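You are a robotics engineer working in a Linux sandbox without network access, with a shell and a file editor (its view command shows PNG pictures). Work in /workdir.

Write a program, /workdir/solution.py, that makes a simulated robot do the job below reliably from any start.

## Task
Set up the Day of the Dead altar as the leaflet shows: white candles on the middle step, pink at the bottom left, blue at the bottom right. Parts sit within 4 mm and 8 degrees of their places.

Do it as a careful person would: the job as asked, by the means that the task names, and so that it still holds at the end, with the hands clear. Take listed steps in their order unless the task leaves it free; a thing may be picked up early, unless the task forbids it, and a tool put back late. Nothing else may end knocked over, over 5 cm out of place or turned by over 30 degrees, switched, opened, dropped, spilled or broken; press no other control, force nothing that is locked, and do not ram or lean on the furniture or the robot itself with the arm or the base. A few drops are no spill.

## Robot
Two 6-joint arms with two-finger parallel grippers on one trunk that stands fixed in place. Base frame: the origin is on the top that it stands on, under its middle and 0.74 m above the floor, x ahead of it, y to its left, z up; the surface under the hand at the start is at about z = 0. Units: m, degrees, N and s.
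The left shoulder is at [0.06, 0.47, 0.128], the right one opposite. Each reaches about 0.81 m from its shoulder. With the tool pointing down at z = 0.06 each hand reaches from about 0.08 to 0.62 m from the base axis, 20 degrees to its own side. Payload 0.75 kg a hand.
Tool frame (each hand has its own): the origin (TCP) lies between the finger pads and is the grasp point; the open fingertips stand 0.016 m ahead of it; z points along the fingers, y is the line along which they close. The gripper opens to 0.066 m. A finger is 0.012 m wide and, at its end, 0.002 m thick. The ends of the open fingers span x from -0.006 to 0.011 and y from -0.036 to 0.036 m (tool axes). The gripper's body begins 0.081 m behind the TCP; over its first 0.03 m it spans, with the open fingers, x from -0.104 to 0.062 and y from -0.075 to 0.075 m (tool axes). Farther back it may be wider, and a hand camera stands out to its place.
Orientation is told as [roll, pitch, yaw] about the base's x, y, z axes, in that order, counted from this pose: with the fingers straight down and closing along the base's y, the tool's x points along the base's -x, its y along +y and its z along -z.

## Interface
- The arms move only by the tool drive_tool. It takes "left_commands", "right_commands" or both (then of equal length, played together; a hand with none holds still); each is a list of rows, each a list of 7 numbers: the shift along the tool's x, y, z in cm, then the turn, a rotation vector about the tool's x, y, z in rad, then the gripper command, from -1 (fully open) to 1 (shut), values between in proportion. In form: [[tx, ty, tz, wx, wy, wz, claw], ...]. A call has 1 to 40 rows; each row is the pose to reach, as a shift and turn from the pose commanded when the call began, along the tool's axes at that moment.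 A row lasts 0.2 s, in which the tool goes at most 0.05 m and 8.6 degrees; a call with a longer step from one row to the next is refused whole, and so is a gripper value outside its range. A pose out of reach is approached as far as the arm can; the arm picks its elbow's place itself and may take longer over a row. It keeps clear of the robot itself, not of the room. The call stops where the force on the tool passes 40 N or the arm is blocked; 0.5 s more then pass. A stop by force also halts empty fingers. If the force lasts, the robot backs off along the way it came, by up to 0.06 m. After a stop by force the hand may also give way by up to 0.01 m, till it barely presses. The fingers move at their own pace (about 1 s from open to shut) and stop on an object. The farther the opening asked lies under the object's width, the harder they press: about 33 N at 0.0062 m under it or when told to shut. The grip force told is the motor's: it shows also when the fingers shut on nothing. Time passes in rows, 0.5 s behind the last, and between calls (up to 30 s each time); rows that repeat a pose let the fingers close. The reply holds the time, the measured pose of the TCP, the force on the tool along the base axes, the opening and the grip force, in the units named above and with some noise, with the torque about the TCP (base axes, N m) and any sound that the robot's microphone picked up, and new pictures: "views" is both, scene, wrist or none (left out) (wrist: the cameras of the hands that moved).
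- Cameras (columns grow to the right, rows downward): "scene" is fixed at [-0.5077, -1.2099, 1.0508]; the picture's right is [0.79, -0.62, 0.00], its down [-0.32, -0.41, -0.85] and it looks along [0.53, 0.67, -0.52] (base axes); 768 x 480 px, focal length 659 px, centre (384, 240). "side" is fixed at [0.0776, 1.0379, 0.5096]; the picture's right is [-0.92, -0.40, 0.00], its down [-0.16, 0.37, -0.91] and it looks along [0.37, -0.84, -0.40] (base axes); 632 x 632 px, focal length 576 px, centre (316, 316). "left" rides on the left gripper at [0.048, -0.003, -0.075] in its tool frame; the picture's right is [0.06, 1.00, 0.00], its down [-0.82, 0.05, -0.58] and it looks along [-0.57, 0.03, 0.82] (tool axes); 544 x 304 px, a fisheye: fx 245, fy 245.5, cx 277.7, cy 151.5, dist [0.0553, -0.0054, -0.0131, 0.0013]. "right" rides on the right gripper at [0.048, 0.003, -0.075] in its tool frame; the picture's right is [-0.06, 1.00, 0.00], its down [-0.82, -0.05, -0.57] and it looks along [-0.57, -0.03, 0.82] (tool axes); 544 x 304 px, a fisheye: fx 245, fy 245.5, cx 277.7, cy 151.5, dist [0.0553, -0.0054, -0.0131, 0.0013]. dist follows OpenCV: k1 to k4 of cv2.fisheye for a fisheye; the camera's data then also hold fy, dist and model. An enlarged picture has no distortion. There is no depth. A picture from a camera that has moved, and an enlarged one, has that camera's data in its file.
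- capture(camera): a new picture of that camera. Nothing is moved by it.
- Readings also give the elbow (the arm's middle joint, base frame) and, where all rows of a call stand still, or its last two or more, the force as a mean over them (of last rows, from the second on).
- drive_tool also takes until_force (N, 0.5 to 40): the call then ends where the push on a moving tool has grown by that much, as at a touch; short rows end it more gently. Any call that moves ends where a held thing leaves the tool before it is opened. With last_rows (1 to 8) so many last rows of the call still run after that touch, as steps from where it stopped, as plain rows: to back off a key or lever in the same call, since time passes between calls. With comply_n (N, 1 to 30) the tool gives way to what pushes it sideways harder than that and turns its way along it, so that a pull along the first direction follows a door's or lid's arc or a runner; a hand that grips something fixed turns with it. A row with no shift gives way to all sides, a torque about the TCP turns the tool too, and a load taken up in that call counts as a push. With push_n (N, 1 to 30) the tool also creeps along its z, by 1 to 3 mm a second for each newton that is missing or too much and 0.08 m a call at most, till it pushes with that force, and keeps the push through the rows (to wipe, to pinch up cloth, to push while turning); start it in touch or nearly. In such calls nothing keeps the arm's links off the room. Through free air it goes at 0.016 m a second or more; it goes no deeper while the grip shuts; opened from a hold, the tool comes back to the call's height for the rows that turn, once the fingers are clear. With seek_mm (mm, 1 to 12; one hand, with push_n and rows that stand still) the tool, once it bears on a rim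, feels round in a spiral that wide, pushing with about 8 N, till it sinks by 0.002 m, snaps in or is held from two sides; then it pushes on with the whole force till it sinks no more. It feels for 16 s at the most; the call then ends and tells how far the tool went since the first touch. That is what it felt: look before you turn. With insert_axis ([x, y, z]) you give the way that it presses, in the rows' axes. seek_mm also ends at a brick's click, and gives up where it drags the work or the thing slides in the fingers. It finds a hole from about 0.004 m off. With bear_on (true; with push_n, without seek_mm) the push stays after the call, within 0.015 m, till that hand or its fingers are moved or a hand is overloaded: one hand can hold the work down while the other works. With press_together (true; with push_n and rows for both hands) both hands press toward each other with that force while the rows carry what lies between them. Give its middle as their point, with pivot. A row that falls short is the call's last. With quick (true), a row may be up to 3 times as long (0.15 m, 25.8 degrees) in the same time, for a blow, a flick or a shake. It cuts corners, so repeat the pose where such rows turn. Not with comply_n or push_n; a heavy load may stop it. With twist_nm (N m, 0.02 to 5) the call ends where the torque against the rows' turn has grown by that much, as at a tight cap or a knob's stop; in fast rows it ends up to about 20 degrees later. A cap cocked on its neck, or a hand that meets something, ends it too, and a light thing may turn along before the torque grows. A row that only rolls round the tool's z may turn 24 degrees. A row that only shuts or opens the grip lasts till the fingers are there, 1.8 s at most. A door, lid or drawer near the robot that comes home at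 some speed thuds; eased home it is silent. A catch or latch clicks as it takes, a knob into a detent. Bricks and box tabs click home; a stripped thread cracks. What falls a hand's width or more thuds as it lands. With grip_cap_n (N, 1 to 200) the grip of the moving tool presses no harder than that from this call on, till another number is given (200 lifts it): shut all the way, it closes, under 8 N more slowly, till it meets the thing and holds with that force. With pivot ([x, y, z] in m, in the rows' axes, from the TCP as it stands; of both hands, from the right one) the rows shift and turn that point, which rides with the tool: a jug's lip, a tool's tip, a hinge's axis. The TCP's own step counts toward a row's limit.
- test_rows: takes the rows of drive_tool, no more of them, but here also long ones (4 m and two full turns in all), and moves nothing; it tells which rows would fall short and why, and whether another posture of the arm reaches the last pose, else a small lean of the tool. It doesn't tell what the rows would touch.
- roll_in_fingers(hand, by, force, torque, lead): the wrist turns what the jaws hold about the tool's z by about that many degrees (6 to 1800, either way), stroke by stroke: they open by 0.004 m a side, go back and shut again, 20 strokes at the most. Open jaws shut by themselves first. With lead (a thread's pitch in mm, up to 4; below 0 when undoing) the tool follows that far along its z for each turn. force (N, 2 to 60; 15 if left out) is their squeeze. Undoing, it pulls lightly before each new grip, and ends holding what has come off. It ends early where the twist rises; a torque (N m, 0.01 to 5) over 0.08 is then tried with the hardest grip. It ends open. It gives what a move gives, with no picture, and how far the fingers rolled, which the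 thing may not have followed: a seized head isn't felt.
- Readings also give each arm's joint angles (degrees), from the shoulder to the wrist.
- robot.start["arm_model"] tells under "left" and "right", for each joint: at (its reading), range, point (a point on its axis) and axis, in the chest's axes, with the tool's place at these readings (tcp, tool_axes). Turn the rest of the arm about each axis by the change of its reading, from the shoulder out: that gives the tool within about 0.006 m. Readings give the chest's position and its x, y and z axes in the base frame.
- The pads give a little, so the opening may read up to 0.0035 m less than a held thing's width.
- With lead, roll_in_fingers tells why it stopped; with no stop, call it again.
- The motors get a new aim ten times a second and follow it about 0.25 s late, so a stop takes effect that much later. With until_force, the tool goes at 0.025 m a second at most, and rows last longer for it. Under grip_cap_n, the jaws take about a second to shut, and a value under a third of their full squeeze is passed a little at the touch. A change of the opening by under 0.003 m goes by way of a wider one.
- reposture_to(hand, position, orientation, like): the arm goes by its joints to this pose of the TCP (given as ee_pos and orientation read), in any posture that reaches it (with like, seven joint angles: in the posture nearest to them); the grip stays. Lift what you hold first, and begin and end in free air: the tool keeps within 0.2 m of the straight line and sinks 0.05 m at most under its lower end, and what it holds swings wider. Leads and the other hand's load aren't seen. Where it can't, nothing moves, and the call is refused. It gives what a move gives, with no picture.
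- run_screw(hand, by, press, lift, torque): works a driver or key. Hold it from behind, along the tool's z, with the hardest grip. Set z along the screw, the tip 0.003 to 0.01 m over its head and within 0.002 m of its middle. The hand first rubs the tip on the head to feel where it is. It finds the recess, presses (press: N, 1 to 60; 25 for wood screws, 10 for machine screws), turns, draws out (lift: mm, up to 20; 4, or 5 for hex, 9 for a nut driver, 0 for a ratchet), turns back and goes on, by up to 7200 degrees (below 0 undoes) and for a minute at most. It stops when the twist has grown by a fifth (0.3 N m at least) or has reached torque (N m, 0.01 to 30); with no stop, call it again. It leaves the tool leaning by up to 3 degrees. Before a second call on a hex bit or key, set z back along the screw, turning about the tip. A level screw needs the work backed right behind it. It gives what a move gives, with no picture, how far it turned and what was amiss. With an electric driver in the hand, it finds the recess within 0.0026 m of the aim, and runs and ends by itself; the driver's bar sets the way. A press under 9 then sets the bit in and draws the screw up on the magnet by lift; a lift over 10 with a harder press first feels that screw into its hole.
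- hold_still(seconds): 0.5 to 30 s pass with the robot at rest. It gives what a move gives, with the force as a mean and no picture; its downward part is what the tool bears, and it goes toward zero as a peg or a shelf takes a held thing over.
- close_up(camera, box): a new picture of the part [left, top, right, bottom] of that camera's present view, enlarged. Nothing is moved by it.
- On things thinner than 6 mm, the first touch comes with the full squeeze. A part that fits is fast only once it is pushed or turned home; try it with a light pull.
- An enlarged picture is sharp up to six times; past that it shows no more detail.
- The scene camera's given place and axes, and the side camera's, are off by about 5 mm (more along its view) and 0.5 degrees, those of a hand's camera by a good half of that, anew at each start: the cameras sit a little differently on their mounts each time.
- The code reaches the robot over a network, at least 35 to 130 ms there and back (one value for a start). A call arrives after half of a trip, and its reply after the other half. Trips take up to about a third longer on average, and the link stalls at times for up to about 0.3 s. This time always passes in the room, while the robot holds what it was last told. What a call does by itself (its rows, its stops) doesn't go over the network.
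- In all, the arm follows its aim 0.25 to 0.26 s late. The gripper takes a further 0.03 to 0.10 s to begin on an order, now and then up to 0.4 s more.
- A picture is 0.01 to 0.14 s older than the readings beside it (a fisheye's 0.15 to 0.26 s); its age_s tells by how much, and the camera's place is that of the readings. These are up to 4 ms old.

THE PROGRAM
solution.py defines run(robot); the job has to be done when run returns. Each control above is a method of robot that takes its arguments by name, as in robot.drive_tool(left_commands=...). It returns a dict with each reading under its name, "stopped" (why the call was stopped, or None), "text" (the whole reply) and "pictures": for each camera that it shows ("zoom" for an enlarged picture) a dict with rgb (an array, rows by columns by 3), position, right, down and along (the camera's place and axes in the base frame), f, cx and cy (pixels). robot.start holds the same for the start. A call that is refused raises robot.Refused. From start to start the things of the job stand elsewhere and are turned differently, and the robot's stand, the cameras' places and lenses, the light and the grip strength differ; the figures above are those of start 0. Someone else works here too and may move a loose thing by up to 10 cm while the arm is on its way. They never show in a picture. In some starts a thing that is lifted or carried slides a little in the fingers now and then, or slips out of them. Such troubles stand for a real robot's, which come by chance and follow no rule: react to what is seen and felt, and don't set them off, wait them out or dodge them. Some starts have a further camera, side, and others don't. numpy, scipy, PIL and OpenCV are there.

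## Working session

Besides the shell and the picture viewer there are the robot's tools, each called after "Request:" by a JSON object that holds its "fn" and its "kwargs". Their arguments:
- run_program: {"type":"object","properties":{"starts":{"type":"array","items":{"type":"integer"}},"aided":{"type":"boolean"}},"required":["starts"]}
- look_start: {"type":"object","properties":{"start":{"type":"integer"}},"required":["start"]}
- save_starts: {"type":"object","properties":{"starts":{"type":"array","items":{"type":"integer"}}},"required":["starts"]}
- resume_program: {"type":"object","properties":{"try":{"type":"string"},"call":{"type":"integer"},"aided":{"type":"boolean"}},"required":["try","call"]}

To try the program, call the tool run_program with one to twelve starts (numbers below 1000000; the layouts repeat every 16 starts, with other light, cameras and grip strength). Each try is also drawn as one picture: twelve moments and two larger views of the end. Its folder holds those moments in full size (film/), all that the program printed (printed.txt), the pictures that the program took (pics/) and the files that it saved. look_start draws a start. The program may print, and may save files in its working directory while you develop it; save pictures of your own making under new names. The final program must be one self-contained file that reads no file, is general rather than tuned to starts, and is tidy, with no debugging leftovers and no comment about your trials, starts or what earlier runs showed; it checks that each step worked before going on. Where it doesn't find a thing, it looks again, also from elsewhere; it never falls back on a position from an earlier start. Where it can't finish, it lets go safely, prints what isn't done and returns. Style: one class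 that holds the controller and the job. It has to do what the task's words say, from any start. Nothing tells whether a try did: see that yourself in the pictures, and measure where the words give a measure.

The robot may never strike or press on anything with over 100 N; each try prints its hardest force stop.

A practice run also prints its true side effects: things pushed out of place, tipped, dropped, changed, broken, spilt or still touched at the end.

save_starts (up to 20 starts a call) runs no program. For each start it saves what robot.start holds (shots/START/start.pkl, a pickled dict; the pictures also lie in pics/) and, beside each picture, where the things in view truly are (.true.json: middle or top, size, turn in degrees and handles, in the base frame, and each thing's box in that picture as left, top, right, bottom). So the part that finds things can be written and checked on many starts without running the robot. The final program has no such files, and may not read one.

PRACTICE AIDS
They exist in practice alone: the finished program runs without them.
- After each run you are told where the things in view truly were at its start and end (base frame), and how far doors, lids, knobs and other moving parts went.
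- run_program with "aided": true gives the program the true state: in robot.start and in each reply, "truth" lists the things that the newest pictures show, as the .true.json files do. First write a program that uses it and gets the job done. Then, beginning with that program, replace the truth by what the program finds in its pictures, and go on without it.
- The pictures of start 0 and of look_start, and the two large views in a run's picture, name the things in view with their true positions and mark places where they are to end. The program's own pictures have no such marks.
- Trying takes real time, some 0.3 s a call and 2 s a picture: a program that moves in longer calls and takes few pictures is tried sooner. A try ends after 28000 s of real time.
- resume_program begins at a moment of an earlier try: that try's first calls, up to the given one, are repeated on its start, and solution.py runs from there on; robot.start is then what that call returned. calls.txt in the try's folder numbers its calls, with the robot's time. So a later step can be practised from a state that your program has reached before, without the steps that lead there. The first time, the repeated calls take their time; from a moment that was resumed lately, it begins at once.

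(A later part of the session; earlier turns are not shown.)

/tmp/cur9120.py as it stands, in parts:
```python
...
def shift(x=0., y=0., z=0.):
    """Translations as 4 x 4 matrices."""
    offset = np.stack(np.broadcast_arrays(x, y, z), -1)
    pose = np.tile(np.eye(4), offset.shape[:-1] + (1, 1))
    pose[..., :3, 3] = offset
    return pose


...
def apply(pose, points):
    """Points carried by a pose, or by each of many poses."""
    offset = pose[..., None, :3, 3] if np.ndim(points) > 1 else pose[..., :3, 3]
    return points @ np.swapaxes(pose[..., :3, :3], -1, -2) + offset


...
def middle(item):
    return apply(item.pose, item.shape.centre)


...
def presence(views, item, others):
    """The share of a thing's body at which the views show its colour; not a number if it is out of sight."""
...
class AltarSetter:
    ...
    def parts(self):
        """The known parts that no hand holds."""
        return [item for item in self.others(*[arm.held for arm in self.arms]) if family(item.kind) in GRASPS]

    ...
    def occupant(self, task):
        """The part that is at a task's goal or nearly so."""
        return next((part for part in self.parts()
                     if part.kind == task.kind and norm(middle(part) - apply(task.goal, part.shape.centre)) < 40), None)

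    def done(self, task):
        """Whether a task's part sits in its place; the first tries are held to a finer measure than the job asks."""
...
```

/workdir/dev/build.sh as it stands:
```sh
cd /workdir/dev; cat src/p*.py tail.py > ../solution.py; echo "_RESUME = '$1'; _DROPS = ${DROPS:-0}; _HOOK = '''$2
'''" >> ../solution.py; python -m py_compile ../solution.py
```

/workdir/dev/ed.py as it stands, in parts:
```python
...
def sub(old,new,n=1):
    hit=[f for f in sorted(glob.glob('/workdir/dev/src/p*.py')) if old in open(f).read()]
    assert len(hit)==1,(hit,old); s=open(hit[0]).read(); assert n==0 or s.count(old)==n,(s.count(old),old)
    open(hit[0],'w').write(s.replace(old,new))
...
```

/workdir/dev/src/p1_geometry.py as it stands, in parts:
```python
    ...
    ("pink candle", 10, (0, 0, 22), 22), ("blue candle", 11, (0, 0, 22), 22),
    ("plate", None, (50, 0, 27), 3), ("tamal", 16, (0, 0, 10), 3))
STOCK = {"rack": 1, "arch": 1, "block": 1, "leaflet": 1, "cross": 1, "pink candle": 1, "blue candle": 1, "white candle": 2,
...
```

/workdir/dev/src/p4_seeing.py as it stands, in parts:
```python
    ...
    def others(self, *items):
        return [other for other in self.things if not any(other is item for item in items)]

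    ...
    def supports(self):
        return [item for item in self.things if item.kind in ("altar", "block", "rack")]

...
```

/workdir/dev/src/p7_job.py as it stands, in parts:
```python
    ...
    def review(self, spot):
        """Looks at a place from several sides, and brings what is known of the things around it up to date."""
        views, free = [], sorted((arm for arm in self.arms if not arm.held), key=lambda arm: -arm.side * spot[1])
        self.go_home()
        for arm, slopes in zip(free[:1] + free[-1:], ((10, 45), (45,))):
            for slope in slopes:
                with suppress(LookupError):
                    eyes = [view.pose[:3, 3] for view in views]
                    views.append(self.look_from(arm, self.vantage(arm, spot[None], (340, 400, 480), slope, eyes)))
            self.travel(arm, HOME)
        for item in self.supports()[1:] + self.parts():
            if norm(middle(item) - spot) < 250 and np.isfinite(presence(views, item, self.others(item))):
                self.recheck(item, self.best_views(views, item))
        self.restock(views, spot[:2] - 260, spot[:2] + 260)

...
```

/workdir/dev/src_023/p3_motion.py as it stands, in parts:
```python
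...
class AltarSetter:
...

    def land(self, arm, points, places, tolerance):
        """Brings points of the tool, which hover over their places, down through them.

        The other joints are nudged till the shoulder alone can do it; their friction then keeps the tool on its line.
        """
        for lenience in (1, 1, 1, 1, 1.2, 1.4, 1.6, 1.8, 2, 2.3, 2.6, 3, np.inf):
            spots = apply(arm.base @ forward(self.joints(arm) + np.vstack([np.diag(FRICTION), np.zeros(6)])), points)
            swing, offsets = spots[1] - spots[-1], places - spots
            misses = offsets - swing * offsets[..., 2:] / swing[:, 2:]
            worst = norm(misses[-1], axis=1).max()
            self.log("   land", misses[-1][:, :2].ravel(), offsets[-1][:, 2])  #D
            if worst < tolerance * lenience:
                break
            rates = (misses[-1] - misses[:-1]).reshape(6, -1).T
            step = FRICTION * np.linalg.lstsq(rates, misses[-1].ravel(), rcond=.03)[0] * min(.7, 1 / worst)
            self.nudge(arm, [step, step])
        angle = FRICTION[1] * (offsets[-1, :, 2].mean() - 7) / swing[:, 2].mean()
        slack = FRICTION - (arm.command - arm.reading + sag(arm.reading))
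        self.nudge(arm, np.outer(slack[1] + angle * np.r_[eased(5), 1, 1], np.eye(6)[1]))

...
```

```bash
cd /workdir/dev; cat src/p6_handling.py; cat tail.py; cat ev.sh; cat rw.py
```

```text
    # -------------------------------------------------------------- handling

    def post_watch(self, arm, part, task, tool, passing=()):
        """Takes the other hand out of an arm's way, to where its camera will see the part over its goal."""
        joints = self.reach(arm, np.array([*passing, *self.stages(part, tool, task.depth + HOVER)[[3, 0, 6]]]))[0]
        ghosts = [link for stage in [*np.linspace(joints[-4:][0], joints[-1], 5), *joints] for link in self.links(arm, stage, 40)]
        foot = part.shape.corners[part.shape.corners[:, 2] < 25]
        points = apply(shift(z=task.depth + np.array([10, 40])) @ task.goal, foot[::len(foot) // 4 + 1]).reshape(-1, 3)
        watcher = self.other(arm)
        watcher.opening = OPEN
        distances = np.add((230, 290, 360, 450), 90 * (part.kind == "arch"))
        try:
            self.travel(watcher, self.vantage(watcher, points, distances, 50, [(tool @ arm.mount)[:3, 3]], ghosts, part))
        except LookupError:
            self.log("   no watch")  #D
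            self.travel(watcher, HOME)

    def make_way(self, arm, tool):
        """Travels to a tool pose, if need be after sending the other arm home. Tells whether it was sent."""
        with suppress(LookupError):
            self.travel(arm, self.reach(arm, tool)[0])
            return False
        self.travel(self.other(arm), HOME)
        self.travel(arm, self.reach(arm, tool)[0])
        return True

    def measure(self, arm, views):
        """Finds how a part sits in the fingers. Tells whether it is seen there."""
        part = arm.held
        part.pose = self.tool(arm) @ arm.grip
        before = arm.grip  #D
        quality = locate(views, part, self.others(part), (1.2, .4, 1.2, 1, 2.2, 1), self.tool(arm) @ shift(*PADS))
        self.log("  measure", quality, untwist(shift(*-PADS) @ inv(self.tool(arm)) @ part.pose @ inv(before) @ shift(*PADS)) / [1, 1, 1, DEG, DEG, DEG], part.info, views, part)  #D
        if quality > .45:
            arm.grip = inv(self.tool(arm)) @ part.pose
        return quality > .45

    def close_on(self, plan):
        """Goes in along the fingers and shuts them on a part."""
        arm, part, tool = plan.arm, plan.part, plan.part.pose @ inv(plan.grip)
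        if not self.reach(arm, self.stages(part, tool))[1].all():
            raise RuntimeError("the %s is not as it seemed" % part.kind)
        arm.play, arm.slack, self.spot = plan.group.opening - plan.group.width, 10, middle(part)
        self.glide(arm, *self.stages(part, tool)[[2, 0]])
        self.log("  at grasp", untwist(inv(tool) @ self.tool(arm)) / [1, 1, 1, DEG, DEG, DEG])  #D
        soft = part.kind in ("tamal", "marigold") and plan.group.width > 15
        self.set_jaws(arm, 0, grip_cap_n=4 if soft else 25)
        self.log("  width", arm.width, plan.group.width)  #D
        if arm.width < .7 or abs(arm.width + 2 - plan.group.width) > 7:
            self.let_go(arm, part)
            raise RuntimeError("the fingers missed the %s" % part.kind)
        arm.held, arm.held_width = part, arm.width
        arm.grip = inv(self.tool(arm)) @ part.pose
        arm.grip[1, 3] -= apply(arm.grip @ inv(plan.grip), PADS)[1]

    def let_go(self, arm, part):
        """Opens the fingers a little and backs off along them."""
        arm.held = None
        self.set_jaws(arm, min(arm.width + 1 + arm.play, OPEN))
        self.glide(arm, *self.stages(part, self.tool(arm))[2:4])

    def pick_up(self, plan):
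        """Goes to a part, makes sure that it and its neighbours are still there, and lifts it."""
        arm, part = plan.arm, plan.part
        arm.opening = plan.group.opening
        self.make_way(arm, self.stages(part, part.pose @ inv(plan.grip))[3])
        expected, view = middle(part), self.look(arm)
        self.log("  presence", *[(item.kind, round(float(presence([view], item, self.others(item))), 2)) for item in self.parts() if norm(middle(item) - expected) < 160])  #D
        gone = [item for item in self.parts() if norm(middle(item) - expected) < 160 and presence([view], item, self.others(item)) < .15]
        self.things = self.others(*gone)
        if gone or not self.recheck(part, [view]) or norm(middle(part) - expected) > 7:
            self.log("  gone", [(item.kind, middle(item)) for item in gone], [view])  #D
            self.spot = expected
            raise RuntimeError("things have been moved")
        self.close_on(plan)
        self.glide(arm, *self.stages(part, self.tool(arm), RISE)[5:], pace=7)

    def hand_over(self, giver, task):
        """Passes a part to the other hand, which takes it as it suits the goal."""
        offer, plan = self.meeting(giver, task)
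        taker = plan.arm
        self.travel(taker, HOME)
        self.travel(giver, offer)
        taker.opening = plan.group.opening
        self.travel(taker, self.reach(taker, plan.part.pose @ inv(plan.grip) @ shift(z=-BACK))[0])
        if not self.measure(giver, [self.look(arm) for arm in self.arms]):
            raise RuntimeError("the %s is not seen in the fingers" % task.kind)
        if self.hand_gap(giver, inv(plan.grip), plan.group.opening) < 1:
            raise RuntimeError("the %s has slid in the fingers" % task.kind)
        self.close_on(plan)
        self.let_go(giver, plan.part)
        self.travel(giver, HOME)

    def best_setting(self, arm, task, like):
        """The tool pose, near another one, at which a hand best lets go of what it holds at a goal; None if it cannot.

        If need be the part is let go leaning, and a little early, as far as the goal's slack allows.
        """
        form, pivots = arm.held.shape, shift(*task.goal[:3, 3]) @ turn("z", around(9))
        for lean in task.slack * np.array([0, .15, .4, 1]):
            seats = (pivots @ turn("x", lean * DEG) @ inv(pivots) @ task.goal)[:9 if lean else 1]
            lift = apply(task.goal, form.corners)[:, 2].min() - apply(seats, form.corners)[..., 2].min(1)
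            seats = inv(task.goal) @ shift(z=lift + min(.6 * lean, 8)) @ seats
            tools = (seats[:, None] @ symmetries(arm.held.kind) @ inv(arm.grip)).reshape(-1, 4, 4)
            poses, scores = self.settings(arm, arm.held, task, tools, min(arm.width + arm.play, OPEN))
            if np.isfinite(scores.max()):
                if lean: self.log("   lean", lean)  #D
                return poses[(scores - 5 * norm((poses - like)[:, :3, :3], axis=(1, 2))).argmax()]
        return None

    def sits(self, arm, feet, seat):
        """Whether both hands' cameras show the feet of a held part at their places."""
        seen = self.measure(arm, [self.look(arm), self.look(self.other(arm), NEAR)])
        self.log("  sunk", norm(apply(self.tool(arm) @ arm.grip, feet) - apply(seat, feet), axis=1).max(), arm.held.kind)  #D
        return seen and norm(apply(self.tool(arm) @ arm.grip, feet) - apply(seat, feet), axis=1).max() < 12

    def put_down(self, arm, task, tool):
        """Brings a part over a goal, corrects by what both hands' cameras see, and lowers it till it sits."""
        part, watcher, base = arm.held, self.other(arm), task.base and self.occupant(task.base)
        feet = np.array([(0, y, 0) for y in ((-120, 120) if part.kind == "arch" else [0])])
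        aside = (base.pose - task.base.goal)[:2, 3] if base else (0, 0)
        rim = max(task.depth - (tool @ arm.grip - task.goal)[2, 3], 1)
        self.make_way(arm, self.stages(part, tool, rim + HOVER)[6])
        if effort(self.joints(watcher) - HOME) < 30:
            self.post_watch(arm, part, task, tool)
        for attempt in range(4):
            if not self.measure(arm, [self.look(arm), self.look(watcher, NEAR)]) and task.kind:
                raise RuntimeError("the %s is not seen in the fingers" % task.kind)
            tool = self.best_setting(arm, task, tool)
            if tool is None:
                raise RuntimeError("the %s has turned in the fingers" % part.kind)
            seat = tool @ arm.grip
            rim = max(task.depth - (seat - task.goal)[2, 3], 1)
            if norm(untwist(inv(tool) @ self.tool(arm))[3:]) > 8 * DEG:
                self.make_way(arm, self.stages(part, tool, rim + HOVER)[6])
            self.glide(arm, shift(*aside, rim + HOVER) @ tool, shift(*aside, rim + 3 + 3 * len(feet)) @ tool, pace=7)
            self.land(arm, apply(arm.grip, feet), apply(shift(*aside, rim) @ seat, feet), 1 if base else .6)
            height = (part.pose - seat)[2, 3]
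            self.log("  dipped", height - rim, (apply(part.pose, feet) - apply(seat, feet)).ravel())  #D
            if rim > 5 and height < rim - 2:
                self.glide(arm, shift(z=-3) @ tool, pace=4)
                height = (part.pose - seat)[2, 3]
                self.log("  lowered", (apply(part.pose, feet) - apply(seat, feet)).ravel())  #D
            self.spot = seat[:3, 3]
            if height < max(2 + attempt, rim / 3) and (task.kind not in SLENDER or self.sits(arm, feet, seat)):
                self.let_go(arm, part)
                if not self.recheck(part, [self.look(arm), self.look(watcher, NEAR)], task.goal):
                    raise RuntimeError("the %s did not stay" % part.kind)
                return
            self.glide(arm, *self.stages(part, tool, rim + HOVER)[5:], pace=7)
        raise RuntimeError("the %s does not go in" % part.kind)

    def move(self, plan, task):
        """Takes a part straight to a goal."""
        arm, part = plan.arm, plan.part
        self.log("move", part.kind, arm.name, plan.score, middle(part), "to", task.goal[:3, 3], "tilt", np.arccos(-plan.grip[2, 2].clip(-1, 1)) / DEG, "open", plan.group.opening)  #D
        self.post_watch(arm, part, task, plan.place, self.stages(part, part.pose @ inv(plan.grip), RISE)[[3, 0, 6]])
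        self.pick_up(plan)
        self.put_down(arm, task, plan.place @ plan.grip @ inv(arm.grip))

    def deliver(self, arm, task):
        """Puts what a hand holds at a goal, if its grip allows that. Tells whether it did."""
        tool = self.best_setting(arm, task, np.zeros((4, 4)))
        if tool is not None:
            self.log("deliver", arm.held.kind, arm.name, task.goal[:3, 3])  #D
            self.post_watch(arm, arm.held, task, tool, [self.tool(arm)])
            self.put_down(arm, task, tool)
        return tool is not None

    def parkings(self, part, rest, slack=20):
        """Goals for a part that rests in some way on free places of the table, those in front of the altar first."""
        places = np.insert(area((60, -420), (420, 460), 20).reshape(-1, 2), 2, 10, 1)
        room = np.minimum(self.obstacles(ignored=[part]).query(places)[0] - part.shape.radius, 60)
        worth = self.random.normal(6 * room - norm(places - self.altar.pose[:3, 3], axis=1), 40 * self.whim)
        covered = ground(self.others(part) + self.stand()[1:], places[:, :2]) > 0
        worth[(room < 10) | covered | ~self.on_table(places, 110)] = -np.inf
        yaws = around(1 if part.kind in ROUND and abs(rest[2, 2]) > .99 else 4)
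        for _ in range(8):
            place = places[worth.argmax()]
            for yaw in yaws if np.isfinite(worth.max()) else ():
                yield Record(kind=None, goal=shift(*place[:2]) @ turn("z", yaw) @ rest, depth=3, slack=slack, base=None)
            worth[norm(places - place, axis=1) < 110] = -np.inf

    def park(self, part, task):
        """Moves a part to a place on the table from which it can be taken to its goal. Tells whether there is one."""
        options = []
        for stop in self.parkings(part, rests(part.kind)[0]):
            plan = self.transfer(part, stop)
            if plan.direct:
                onward = self.transfer(thing(part.kind, stop.goal), task, POOR).score
                options.append((plan.score + onward, plan, stop))
                if onward > -35:
                    break
        if options:
            self.move(*max(options, key=lambda option: option[0])[1:])
        return bool(options)


import pickle as _pickle, time as _time, traceback as _tb, os as _os
np.set_printoptions(precision=2, suppress=True, linewidth=220)


class _Pickler(_pickle.Pickler):
    def persistent_id(self, o):
        if isinstance(o, Record):
            for k, v in SHAPES.items():
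                if v is o: return k


class _Unpickler(_pickle.Unpickler):
    def persistent_load(self, k): return SHAPES[k]


class _Proxy:
    def __init__(self, robot):
        self._r = robot; self.Refused = robot.Refused; self.start = robot.start; self.t = 0; self.notes = open('notes.txt', 'w'); self.snaps = open('snap.pkl', 'wb')
        self._f = open('log.pkl', 'wb'); self._put('start', {}, robot.start); self.fuse = 1e9; self.rng = np.random.default_rng(sum(int(p['rgb'].sum()) for p in (robot.start.get('pictures') or {}).values())); self.n = 0; self.truth = robot.start.get('truth')

    def _put(self, name, kw, reply):
        r = dict(reply)
        if r.get('pictures'):
            r['pictures'] = {k: dict(p, rgb=cv2.imencode('.jpg', np.ascontiguousarray(p['rgb']), [cv2.IMWRITE_JPEG_QUALITY, 97, cv2.IMWRITE_JPEG_SAMPLING_FACTOR, cv2.IMWRITE_JPEG_SAMPLING_FACTOR_444])[1]) for k, p in r['pictures'].items()}
        _pickle.dump((name, kw, r), self._f); self._f.flush()

    def note(self, A, *a):
        words = []; views = part = None; self.A = A
        if a[0] == '  width':
            self.fuse = self.rng.integers(10, 45) if self.rng.random() < _DROPS and not any(arm.held for arm in A.arms) else 1e9
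        if a[0] == '  measure': self.fuse = 1e9
        for x in a:
            if isinstance(x, list) and x and hasattr(x[0], 'rgb'): views = x
            elif isinstance(x, Record): part = x
            else: words.append('%.2f' % x if isinstance(x, float) else str(x))
        print(self.n, '%.0f' % self.t, *words, file=self.notes, flush=True)
        slim = lambda V, keep: [Record(**{**vars(v), 'robot': None, 'depths': {}, **({} if keep else {'rgb': None})}) for v in V]
        if views:
            arms = [{k: v for k, v in vars(arm).items() if k != 'sightings'} for arm in A.arms]
            _Pickler(self.snaps).dump(dict(n=self.n, words=words, views=slim(views, 0), part=part, things=A.things, arms=arms, altar=A.altar, table=A.table)); self.snaps.flush()
        if a[0] == 'CHECKPOINT':
            with open('state%d.pkl' % self.n, 'wb') as f:
                _Pickler(f).dump({**vars(A), 'robot': None, 'troubles': (RuntimeError, LookupError, ValueError), 'views': [], 'cameras': {k: Record(**{**vars(c), 'lens': dict(c.lens, rgb=c.lens['rgb'][..., :0])}) for k, c in A.cameras.items()}})

    def __getattr__(self, name):
        def call(**kw):
            cut = False
            if name == 'drive_tool' and self.fuse < 1e3:
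                for arm in self.A.arms:
                    rows = kw.get(arm.name + '_commands')
                    if arm.held and rows:
                        if self.fuse < len(rows):
                            rows = rows[:min(self.fuse + 1, 32)]; cut = True; print(self.n, 'INJECT', arm.held.kind, file=self.notes)
                            kw[arm.name + '_commands'] = rows + [rows[-1][:6] + [-1]] * 4 + [rows[-1]] * 4; self.fuse = 1e9
                        self.fuse -= len(rows)
            try:
                r = getattr(self._r, name)(**kw)
                if cut: r['stopped'] = 'the held thing left the tool'
            except self.Refused as e:
                self._put(name, kw, {'refused': str(e)}); self.n += 1
                raise
            self._put(name, kw, r); self.n += 1; self.t = r.get('time', self.t)
            head = r['text'].split('\n')[0]
            if name == 'drive_tool' and (not head.startswith('time') or 'sound' in r['text']): print(self.n, '  !!', r['text'].split('time:')[0][:300].strip(), [l for l in r['text'].split('\n') if 'sound' in l], file=self.notes)
            return r
        return call


def run(robot):
    t = _time.time(); cv2.setNumThreads(1); proxy = _Proxy(robot)
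    try:
        if _RESUME:
            A = AltarSetter.__new__(AltarSetter); vars(A).update(_Unpickler(open(_RESUME, 'rb')).load()); A.robot = proxy; A.troubles += (robot.Refused,)
            exec(_HOOK, {**globals(), 'A': A})
            A.carry_on()
        else:
            AltarSetter(proxy).work()
    except Exception:
        print(_tb.format_exc()); print('CRASH', _tb.format_exc(), file=proxy.notes, flush=True)
    print('real %.0f cpu %.0f' % (_time.time() - t, _time.process_time()))
for d in /workdir/runs/$1_*; do echo "== ${d##*start}: $(grep -E 'INJECT|TROUBLE|SEARCH|UNDONE|CRASH| lean|no watch' $d/notes.txt | sed -E "s/^([0-9]+) [0-9]+ /\1 /; s/TROUBLE [A-Za-z]*\(.//; s/.\) *$//; s/the (left|right) arm stopped: //; s/the //g; s/[{}']//g; s/  */ /g" | awk '{k=$0; sub(/^[0-9]+ /,"",k); if(k==p){c++}else{if(c)printf "x%d",c+1; c=0; printf "; %s",$0}; p=k}' | cut -c1-${2:-700})"; done
# needless or needed rework: moves of parts that were already within 12 mm of their goal
import glob,re,sys,numpy as np,lg
for f in sorted(sum([glob.glob('/workdir/runs/%s_*/notes.txt'%r) for r in sys.argv[1:]],[])):
    N=open(f).read().split('\n'); L=None; run=f.split('/')[-2]
    for i,l in enumerate(N):
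        m=re.match(r'(\d+) \d+ move (.*?) (?:left|right) \S+ \[(.*?)\] to \[(.*?)\]',l)
        if m:
            p,g=[np.array(x.split(),float) for x in m.group(3,4)]
            if np.linalg.norm((p-g)[:2])<12 and g[2]>20:
                L=L or lg.load(f[:-10],False); n=int(m.group(1)); k=m.group(2)
                T=[(np.linalg.norm(np.array(t['centre'])*1000-p),t) for _,_,r in L[n-6:n+1] for t in r.get('truth',[]) if t['name'].endswith(k.split()[-1])]
                t=min(T,key=lambda a:a[0])[1] if T else None
                why=[re.sub(r' +',' ',x.split(' ',2)[2]) for x in N[max(0,i-45):i] if x.endswith(k) and re.match(r'%d \d+ +(placed|recheck)'%n,x)]
                print(run[:3],run[-2:],n,k,t and ((np.array(t['centre'])*1000).round().astype(int).tolist(),t.get('tilt')),'|'.join(why)[:170])
```

```bash
cd /workdir/dev; cat ed.py; for d in ../runs/023_*; do echo == $d; awk '/move tamal/{p=1} p' $d/notes.txt | grep -E "move tamal|width|measure|dipped|placed.*tamal|recheck.*tamal" | sed -E 's/ +/ /g' | cut -c1-150 | head -8; done
```

```text
import re,glob
def sub(old,new,n=1):
    hit=[f for f in sorted(glob.glob('/workdir/dev/src/p*.py')) if old in open(f).read()]
    assert len(hit)==1,(hit,old); s=open(hit[0]).read(); assert n==0 or s.count(old)==n,(s.count(old),old)
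    open(hit[0],'w').write(s.replace(old,new))
def put(text,name=None):
    """replace the function or method of that name (default: the first def in text) by text"""
    text=text.strip('\n'); name=name or re.search(r'def (\w+)',text).group(1)
    for f in sorted(glob.glob('/workdir/dev/src/p*.py')):
        L=open(f).read().split('\n')
        for i,l in enumerate(L):
            m=re.match(r'( {0,4})def %s\('%name,l)
            if m:
                j=i+1
                while j<len(L) and (not L[j].strip() or L[j].startswith(m.group(1)+' ')): j+=1
                while not L[j-1].strip(): j-=1
                while L[i-1].strip().startswith('@'): i-=1
                if not text: j+=1 if m.group(1) else 2
                open(f,'w').write('\n'.join(L[:i]+(text.split('\n') if text else [])+L[j:])); return
    raise KeyError(name)
== ../runs/023_start60
505 1203 move tamal left -20.08 [337.75 375.61 12.29] to [279.2 18.26 37. ] tilt 10.00 open 66
510 1219 width 48.10 50
514 1229 measure 0.74 [-0.41 0.26 0.11 -0.01 -0.05 0.1 ] [0.74 0.75 0.68 0.73]
516 1235 dipped -6.81 [-0.05 2.52 -3.81]
520 1240 placed 0.96 [-0.32 3.87 0.16] [-0.03 -0.03 0.23] [0.96] tamal
520 1240 move tamal left -19.28 [278.88 22.12 49.16] to [279.2 18.26 37. ] tilt 30.00 open 50
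525 1255 width 32.20 34
529 1261 measure 0.85 [-0.38 -0.31 0.4 0.01 0.67 -0.24] [0.85]
== ../runs/023_start61
559 1577 move tamal left -21.29 [295.95 605.44 12.31] to [280.84 122.34 37. ] tilt 30.00 open 50
564 1593 width 32.60 34
569 1607 measure 0.90 [-1. 0.14 0.09 -0.12 0.31 -0.13] [0.9]
571 1612 dipped -6.53 [ 0.33 2.41 -3.53]
575 1618 placed 0.92 [ 0.88 1.72 -0.37] [ 0.36 0.4 -1.03] [0.92] tamal
587 1658 recheck 0.82 [0.08 0.9 0.07] [ 0.01 -0.03 0.13] [0.82] tamal
592 1680 width 4.10 6
596 1689 measure 0.88 [ 0.17 -0.09 -0.42 4.29 -0.45 0.37] [0.73 0.88]
== ../runs/023_start62
428 1069 move tamal left -19.73 [237.26 232.4 11.94] to [228.14 24.41 37. ] tilt 30.00 open 50
433 1084 width 32.40 34
437 1094 measure 0.84 [-0.38 -0.13 0.03 0.21 1.14 0.18] [0.84]
439 1100 dipped -4.98 [ 0.44 1.36 -1.98]
443 1105 placed 0.92 [ 0.98 0.66 -0.58] [-0.05 0.04 -0.22] [0.92] tamal
455 1146 recheck 0.82 [-0.06 1.17 0.55] [ 0.26 -0.2 0.59] [0.82] tamal
== ../runs/023_start63
504 1404 move tamal left -19.34 [366.19 573.4 11.86] to [283.42 66.37 37. ] tilt 30.00 open 50
509 1421 width 32.40 34
513 1433 measure 0.80 [-0.46 -0.17 0.07 0.11 0.01 0.22] [0.8]
516 1439 dipped -5.71 [ 0.21 1.08 -2.71]
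520 1445 placed 0.93 [0.12 2.08 0.57] [ 0.33 -0.01 0.44] [0.93] tamal
532 1485 recheck 0.83 [0.12 0.11 0.21] [0.08 0.21 0.05] [0.83] tamal
== ../runs/023_start64
407 1057 move tamal left -29.01 [221.91 428.8 13.09] to [277.3 70.99 37. ] tilt 10.00 open 66
412 1078 width 49.50 50
416 1089 measure 0.85 [ 0.67 1.51 0.55 1.05 -4.47 -0.64] [0.66 0.85 0.78 0.79]
419 1096 dipped -5.10 [-0.34 0.53 -2.1 ]
423 1101 placed 0.92 [ 1.15 -3.73 -0.17] [-0.04 0.27 -1.29] [0.92] tamal
423 1101 move tamal right -22.12 [278.45 67.27 48.83] to [277.3 70.99 37. ] tilt 30.00 open 50
428 1119 width 32.30 34
432 1125 measure 0.73 [-1.83 0.38 0.25 0.08 -0.76 0.49] [0.73 0.71 0.68 0.67]
== ../runs/023_start65
393 984 move tamal left -24.82 [203.66 224.84 10.85] to [181.88 19.38 37. ] tilt 30.00 open 50
398 999 width 32.30 34
402 1011 measure 0.81 [1.63 0.19 1.75 0.12 1.81 0.04] [0.81]
408 1020 dipped -5.13 [ 0.26 -2.09 -2.13]
412 1026 placed 0.88 [-0.05 -1.86 0.55] [-0.37 0.21 0.02] [0.88] tamal
424 1065 recheck 0.86 [ 0.14 -0.11 0.12] [-0.43 -0.12 0.19] [0.86] tamal
== ../runs/023_start66
429 1078 move tamal left -30.77 [438.1 293.38 11.39] to [277.92 70.64 37. ] tilt 10.00 open 66
434 1095 width 40.60 50
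448 1144 recheck 0.31 [-11.33 49.14 4.21] [-1.86 -0.01 4.25] [0. 0. 0. 0.31] tamal
448 1144 move tamal left -20.92 [427.06 342.58 15.59] to [277.92 70.64 37. ] tilt 30.00 open 50
463 1192 recheck 0.86 [-0.65 0.4 -0.05] [-0.17 -0.83 -0.98] [0.86] tamal
463 1192 move tamal left -20.16 [424.23 350.73 12.04] to [277.92 70.64 37. ] tilt 10.00 open 66
468 1211 width 48.20 50
472 1222 measure 0.74 [ 0.19 1.34 -0.66 2.31 5.49 -0.02] [0.62 0.74 0.7 0.73]
== ../runs/023_start67
460 1191 move tamal left -22.00 [106.05 305.21 12.69] to [226.07 120.02 37. ] tilt 0.00 open 50
465 1205 width 32.20 34
469 1212 measure 0.92 [-0.22 0.08 -0.01 -0.07 -0.28 0.19] [0.92]
475 1221 dipped -6.33 [ 1.7 0.43 -3.33]
479 1226 placed 0.93 [1.4 0.14 0.5 ] [-0.14 0.01 0.4 ] [0.93] tamal
491 1263 recheck 0.88 [0.09 0.43 0.17] [-0.35 -0.01 0.21] [0.88] tamal
== ../runs/023_start68
59 139 move tamal left -51.14 [561.76 135.25 10.95] to [120. 180. -0.2] tilt 17.96 open 54
64 186 width 36.10 46
78 232 recheck 0.75 [-0.5 -0.68 -1.26] [ 0.28 1.93 -23.64] [0.43 0.57 0.75 0.74] tamal
78 232 move tamal left -41.94 [562.24 135.19 9.64] to [100. 140. -0.2] tilt 17.96 open 50
83 262 width 34.60 34
87 274 measure 0.83 [ 1.04 -1.36 -1.04 2.45 -3.08 1.53] [0.64 0.79 0.83 0.79]
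93 284 dipped -5.34 [-1.04 1.96 -2.34]
97 290 placed 0.78 [-0.01 1.24 -0.03] [0. 0. 1.26] [0.78 0.78 0.78 0.78] tamal
== ../runs/023_start69
395 981 move tamal left -24.07 [282.55 321.66 12.1 ] to [230.5 121.59 37. ] tilt 20.00 open 42
400 997 width 32.10 34
404 1006 measure 0.89 [-0.53 -0.22 -0.17 0.04 0.47 -0.25] [0.89]
406 1011 dipped -7.98 [-0.35 2.72 -4.98]
410 1016 placed 0.93 [1.59 0.69 0.52] [-0.13 0.16 -0.45] [0.93] tamal
422 1053 recheck 0.86 [0.02 0.42 0. ] [-0.24 -0.07 0.36] [0.86] tamal
== ../runs/023_start70
479 1338 move tamal left -24.22 [191.36 573.87 10.61] to [231.38 119.07 37. ] tilt 40.00 open 66
484 1356 width 48.30 50
488 1369 measure 0.79 [ 0.6 0.26 -0.15 -2.1 3.31 -1.23] [0.65 0.79 0.68 0.71]
492 1376 dipped -5.64 [ 1.32 1.11 -2.64]
496 1382 placed 0.91 [-1.07 0.83 0.14] [ 0.02 -0.61 3.66] [0.91] tamal
508 1424 recheck 0.81 [0.01 0.38 0.35] [-0.35 0.08 1.29] [0.81] tamal
== ../runs/023_start71
398 979 move tamal left -20.35 [252.1 321.66 12.55] to [281.6 -29.76 37. ] tilt 30.00 open 50
403 996 width 32.30 34
407 1006 measure 0.85 [-0.25 -0.47 -0.15 0.15 1.33 -0.08] [0.85]
409 1011 dipped -3.24 [-0.08 1.45 -0.24]
413 1017 placed 0.94 [0.43 0.7 0.44] [-0.08 -0.05 -0.18] [0.94] tamal
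425 1055 recheck 0.85 [ 0.27 0.05 -0.11] [ 0.33 -0.2 -0.12] [0.85] tamal
430 1076 width 3.00 6
434 1084 measure 0.81 [-0.5 -1.08 0.1 3. -0.4 -0.86] [0.76 0.81 0.82 0.84]
```

```bash
cd /workdir/dev; cat > /tmp/e.py <<'EOF'
from ed import *
sub('''        for item in self.supports()[1:] + self.parts():
            if norm(middle(item) - spot) < 250 and np.isfinite(presence(views, item, self.others(item))):
''','''        for item in self.supports()[1:] + sorted(self.parts(), key=lambda part: -middle(part)[2]):
            vouched = any(task.base and self.occupant(task.base) is item and self.done(task) for task in self.tasks)
            if not vouched and norm(middle(item) - spot) < 250 and np.isfinite(presence(views, item, self.others(item))):
''')
sub('def land(self, arm, points, places, tolerance):\n        """Brings points of the tool, which hover over their places, down through them.',
    'def land(self, arm, points, places, depth, tolerance):\n        """Brings points of the tool, which hover over their places, down through them to a depth.')
sub('(offsets[-1, :, 2].mean() - 7)','(offsets[-1, :, 2].mean() - depth)')
sub('apply(shift(*aside, rim) @ seat, feet), 1 if base else .6)','apply(shift(*aside, rim) @ seat, feet), min(2.5 * rim, 7), 1 if base else .6)')
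sub('("tamal", 16, (0, 0, 10), 3))','("tamal", 16, (0, 0, 10), 1))')
EOF
python - < /tmp/e.py && sh build.sh
```

```text
(no output)
```

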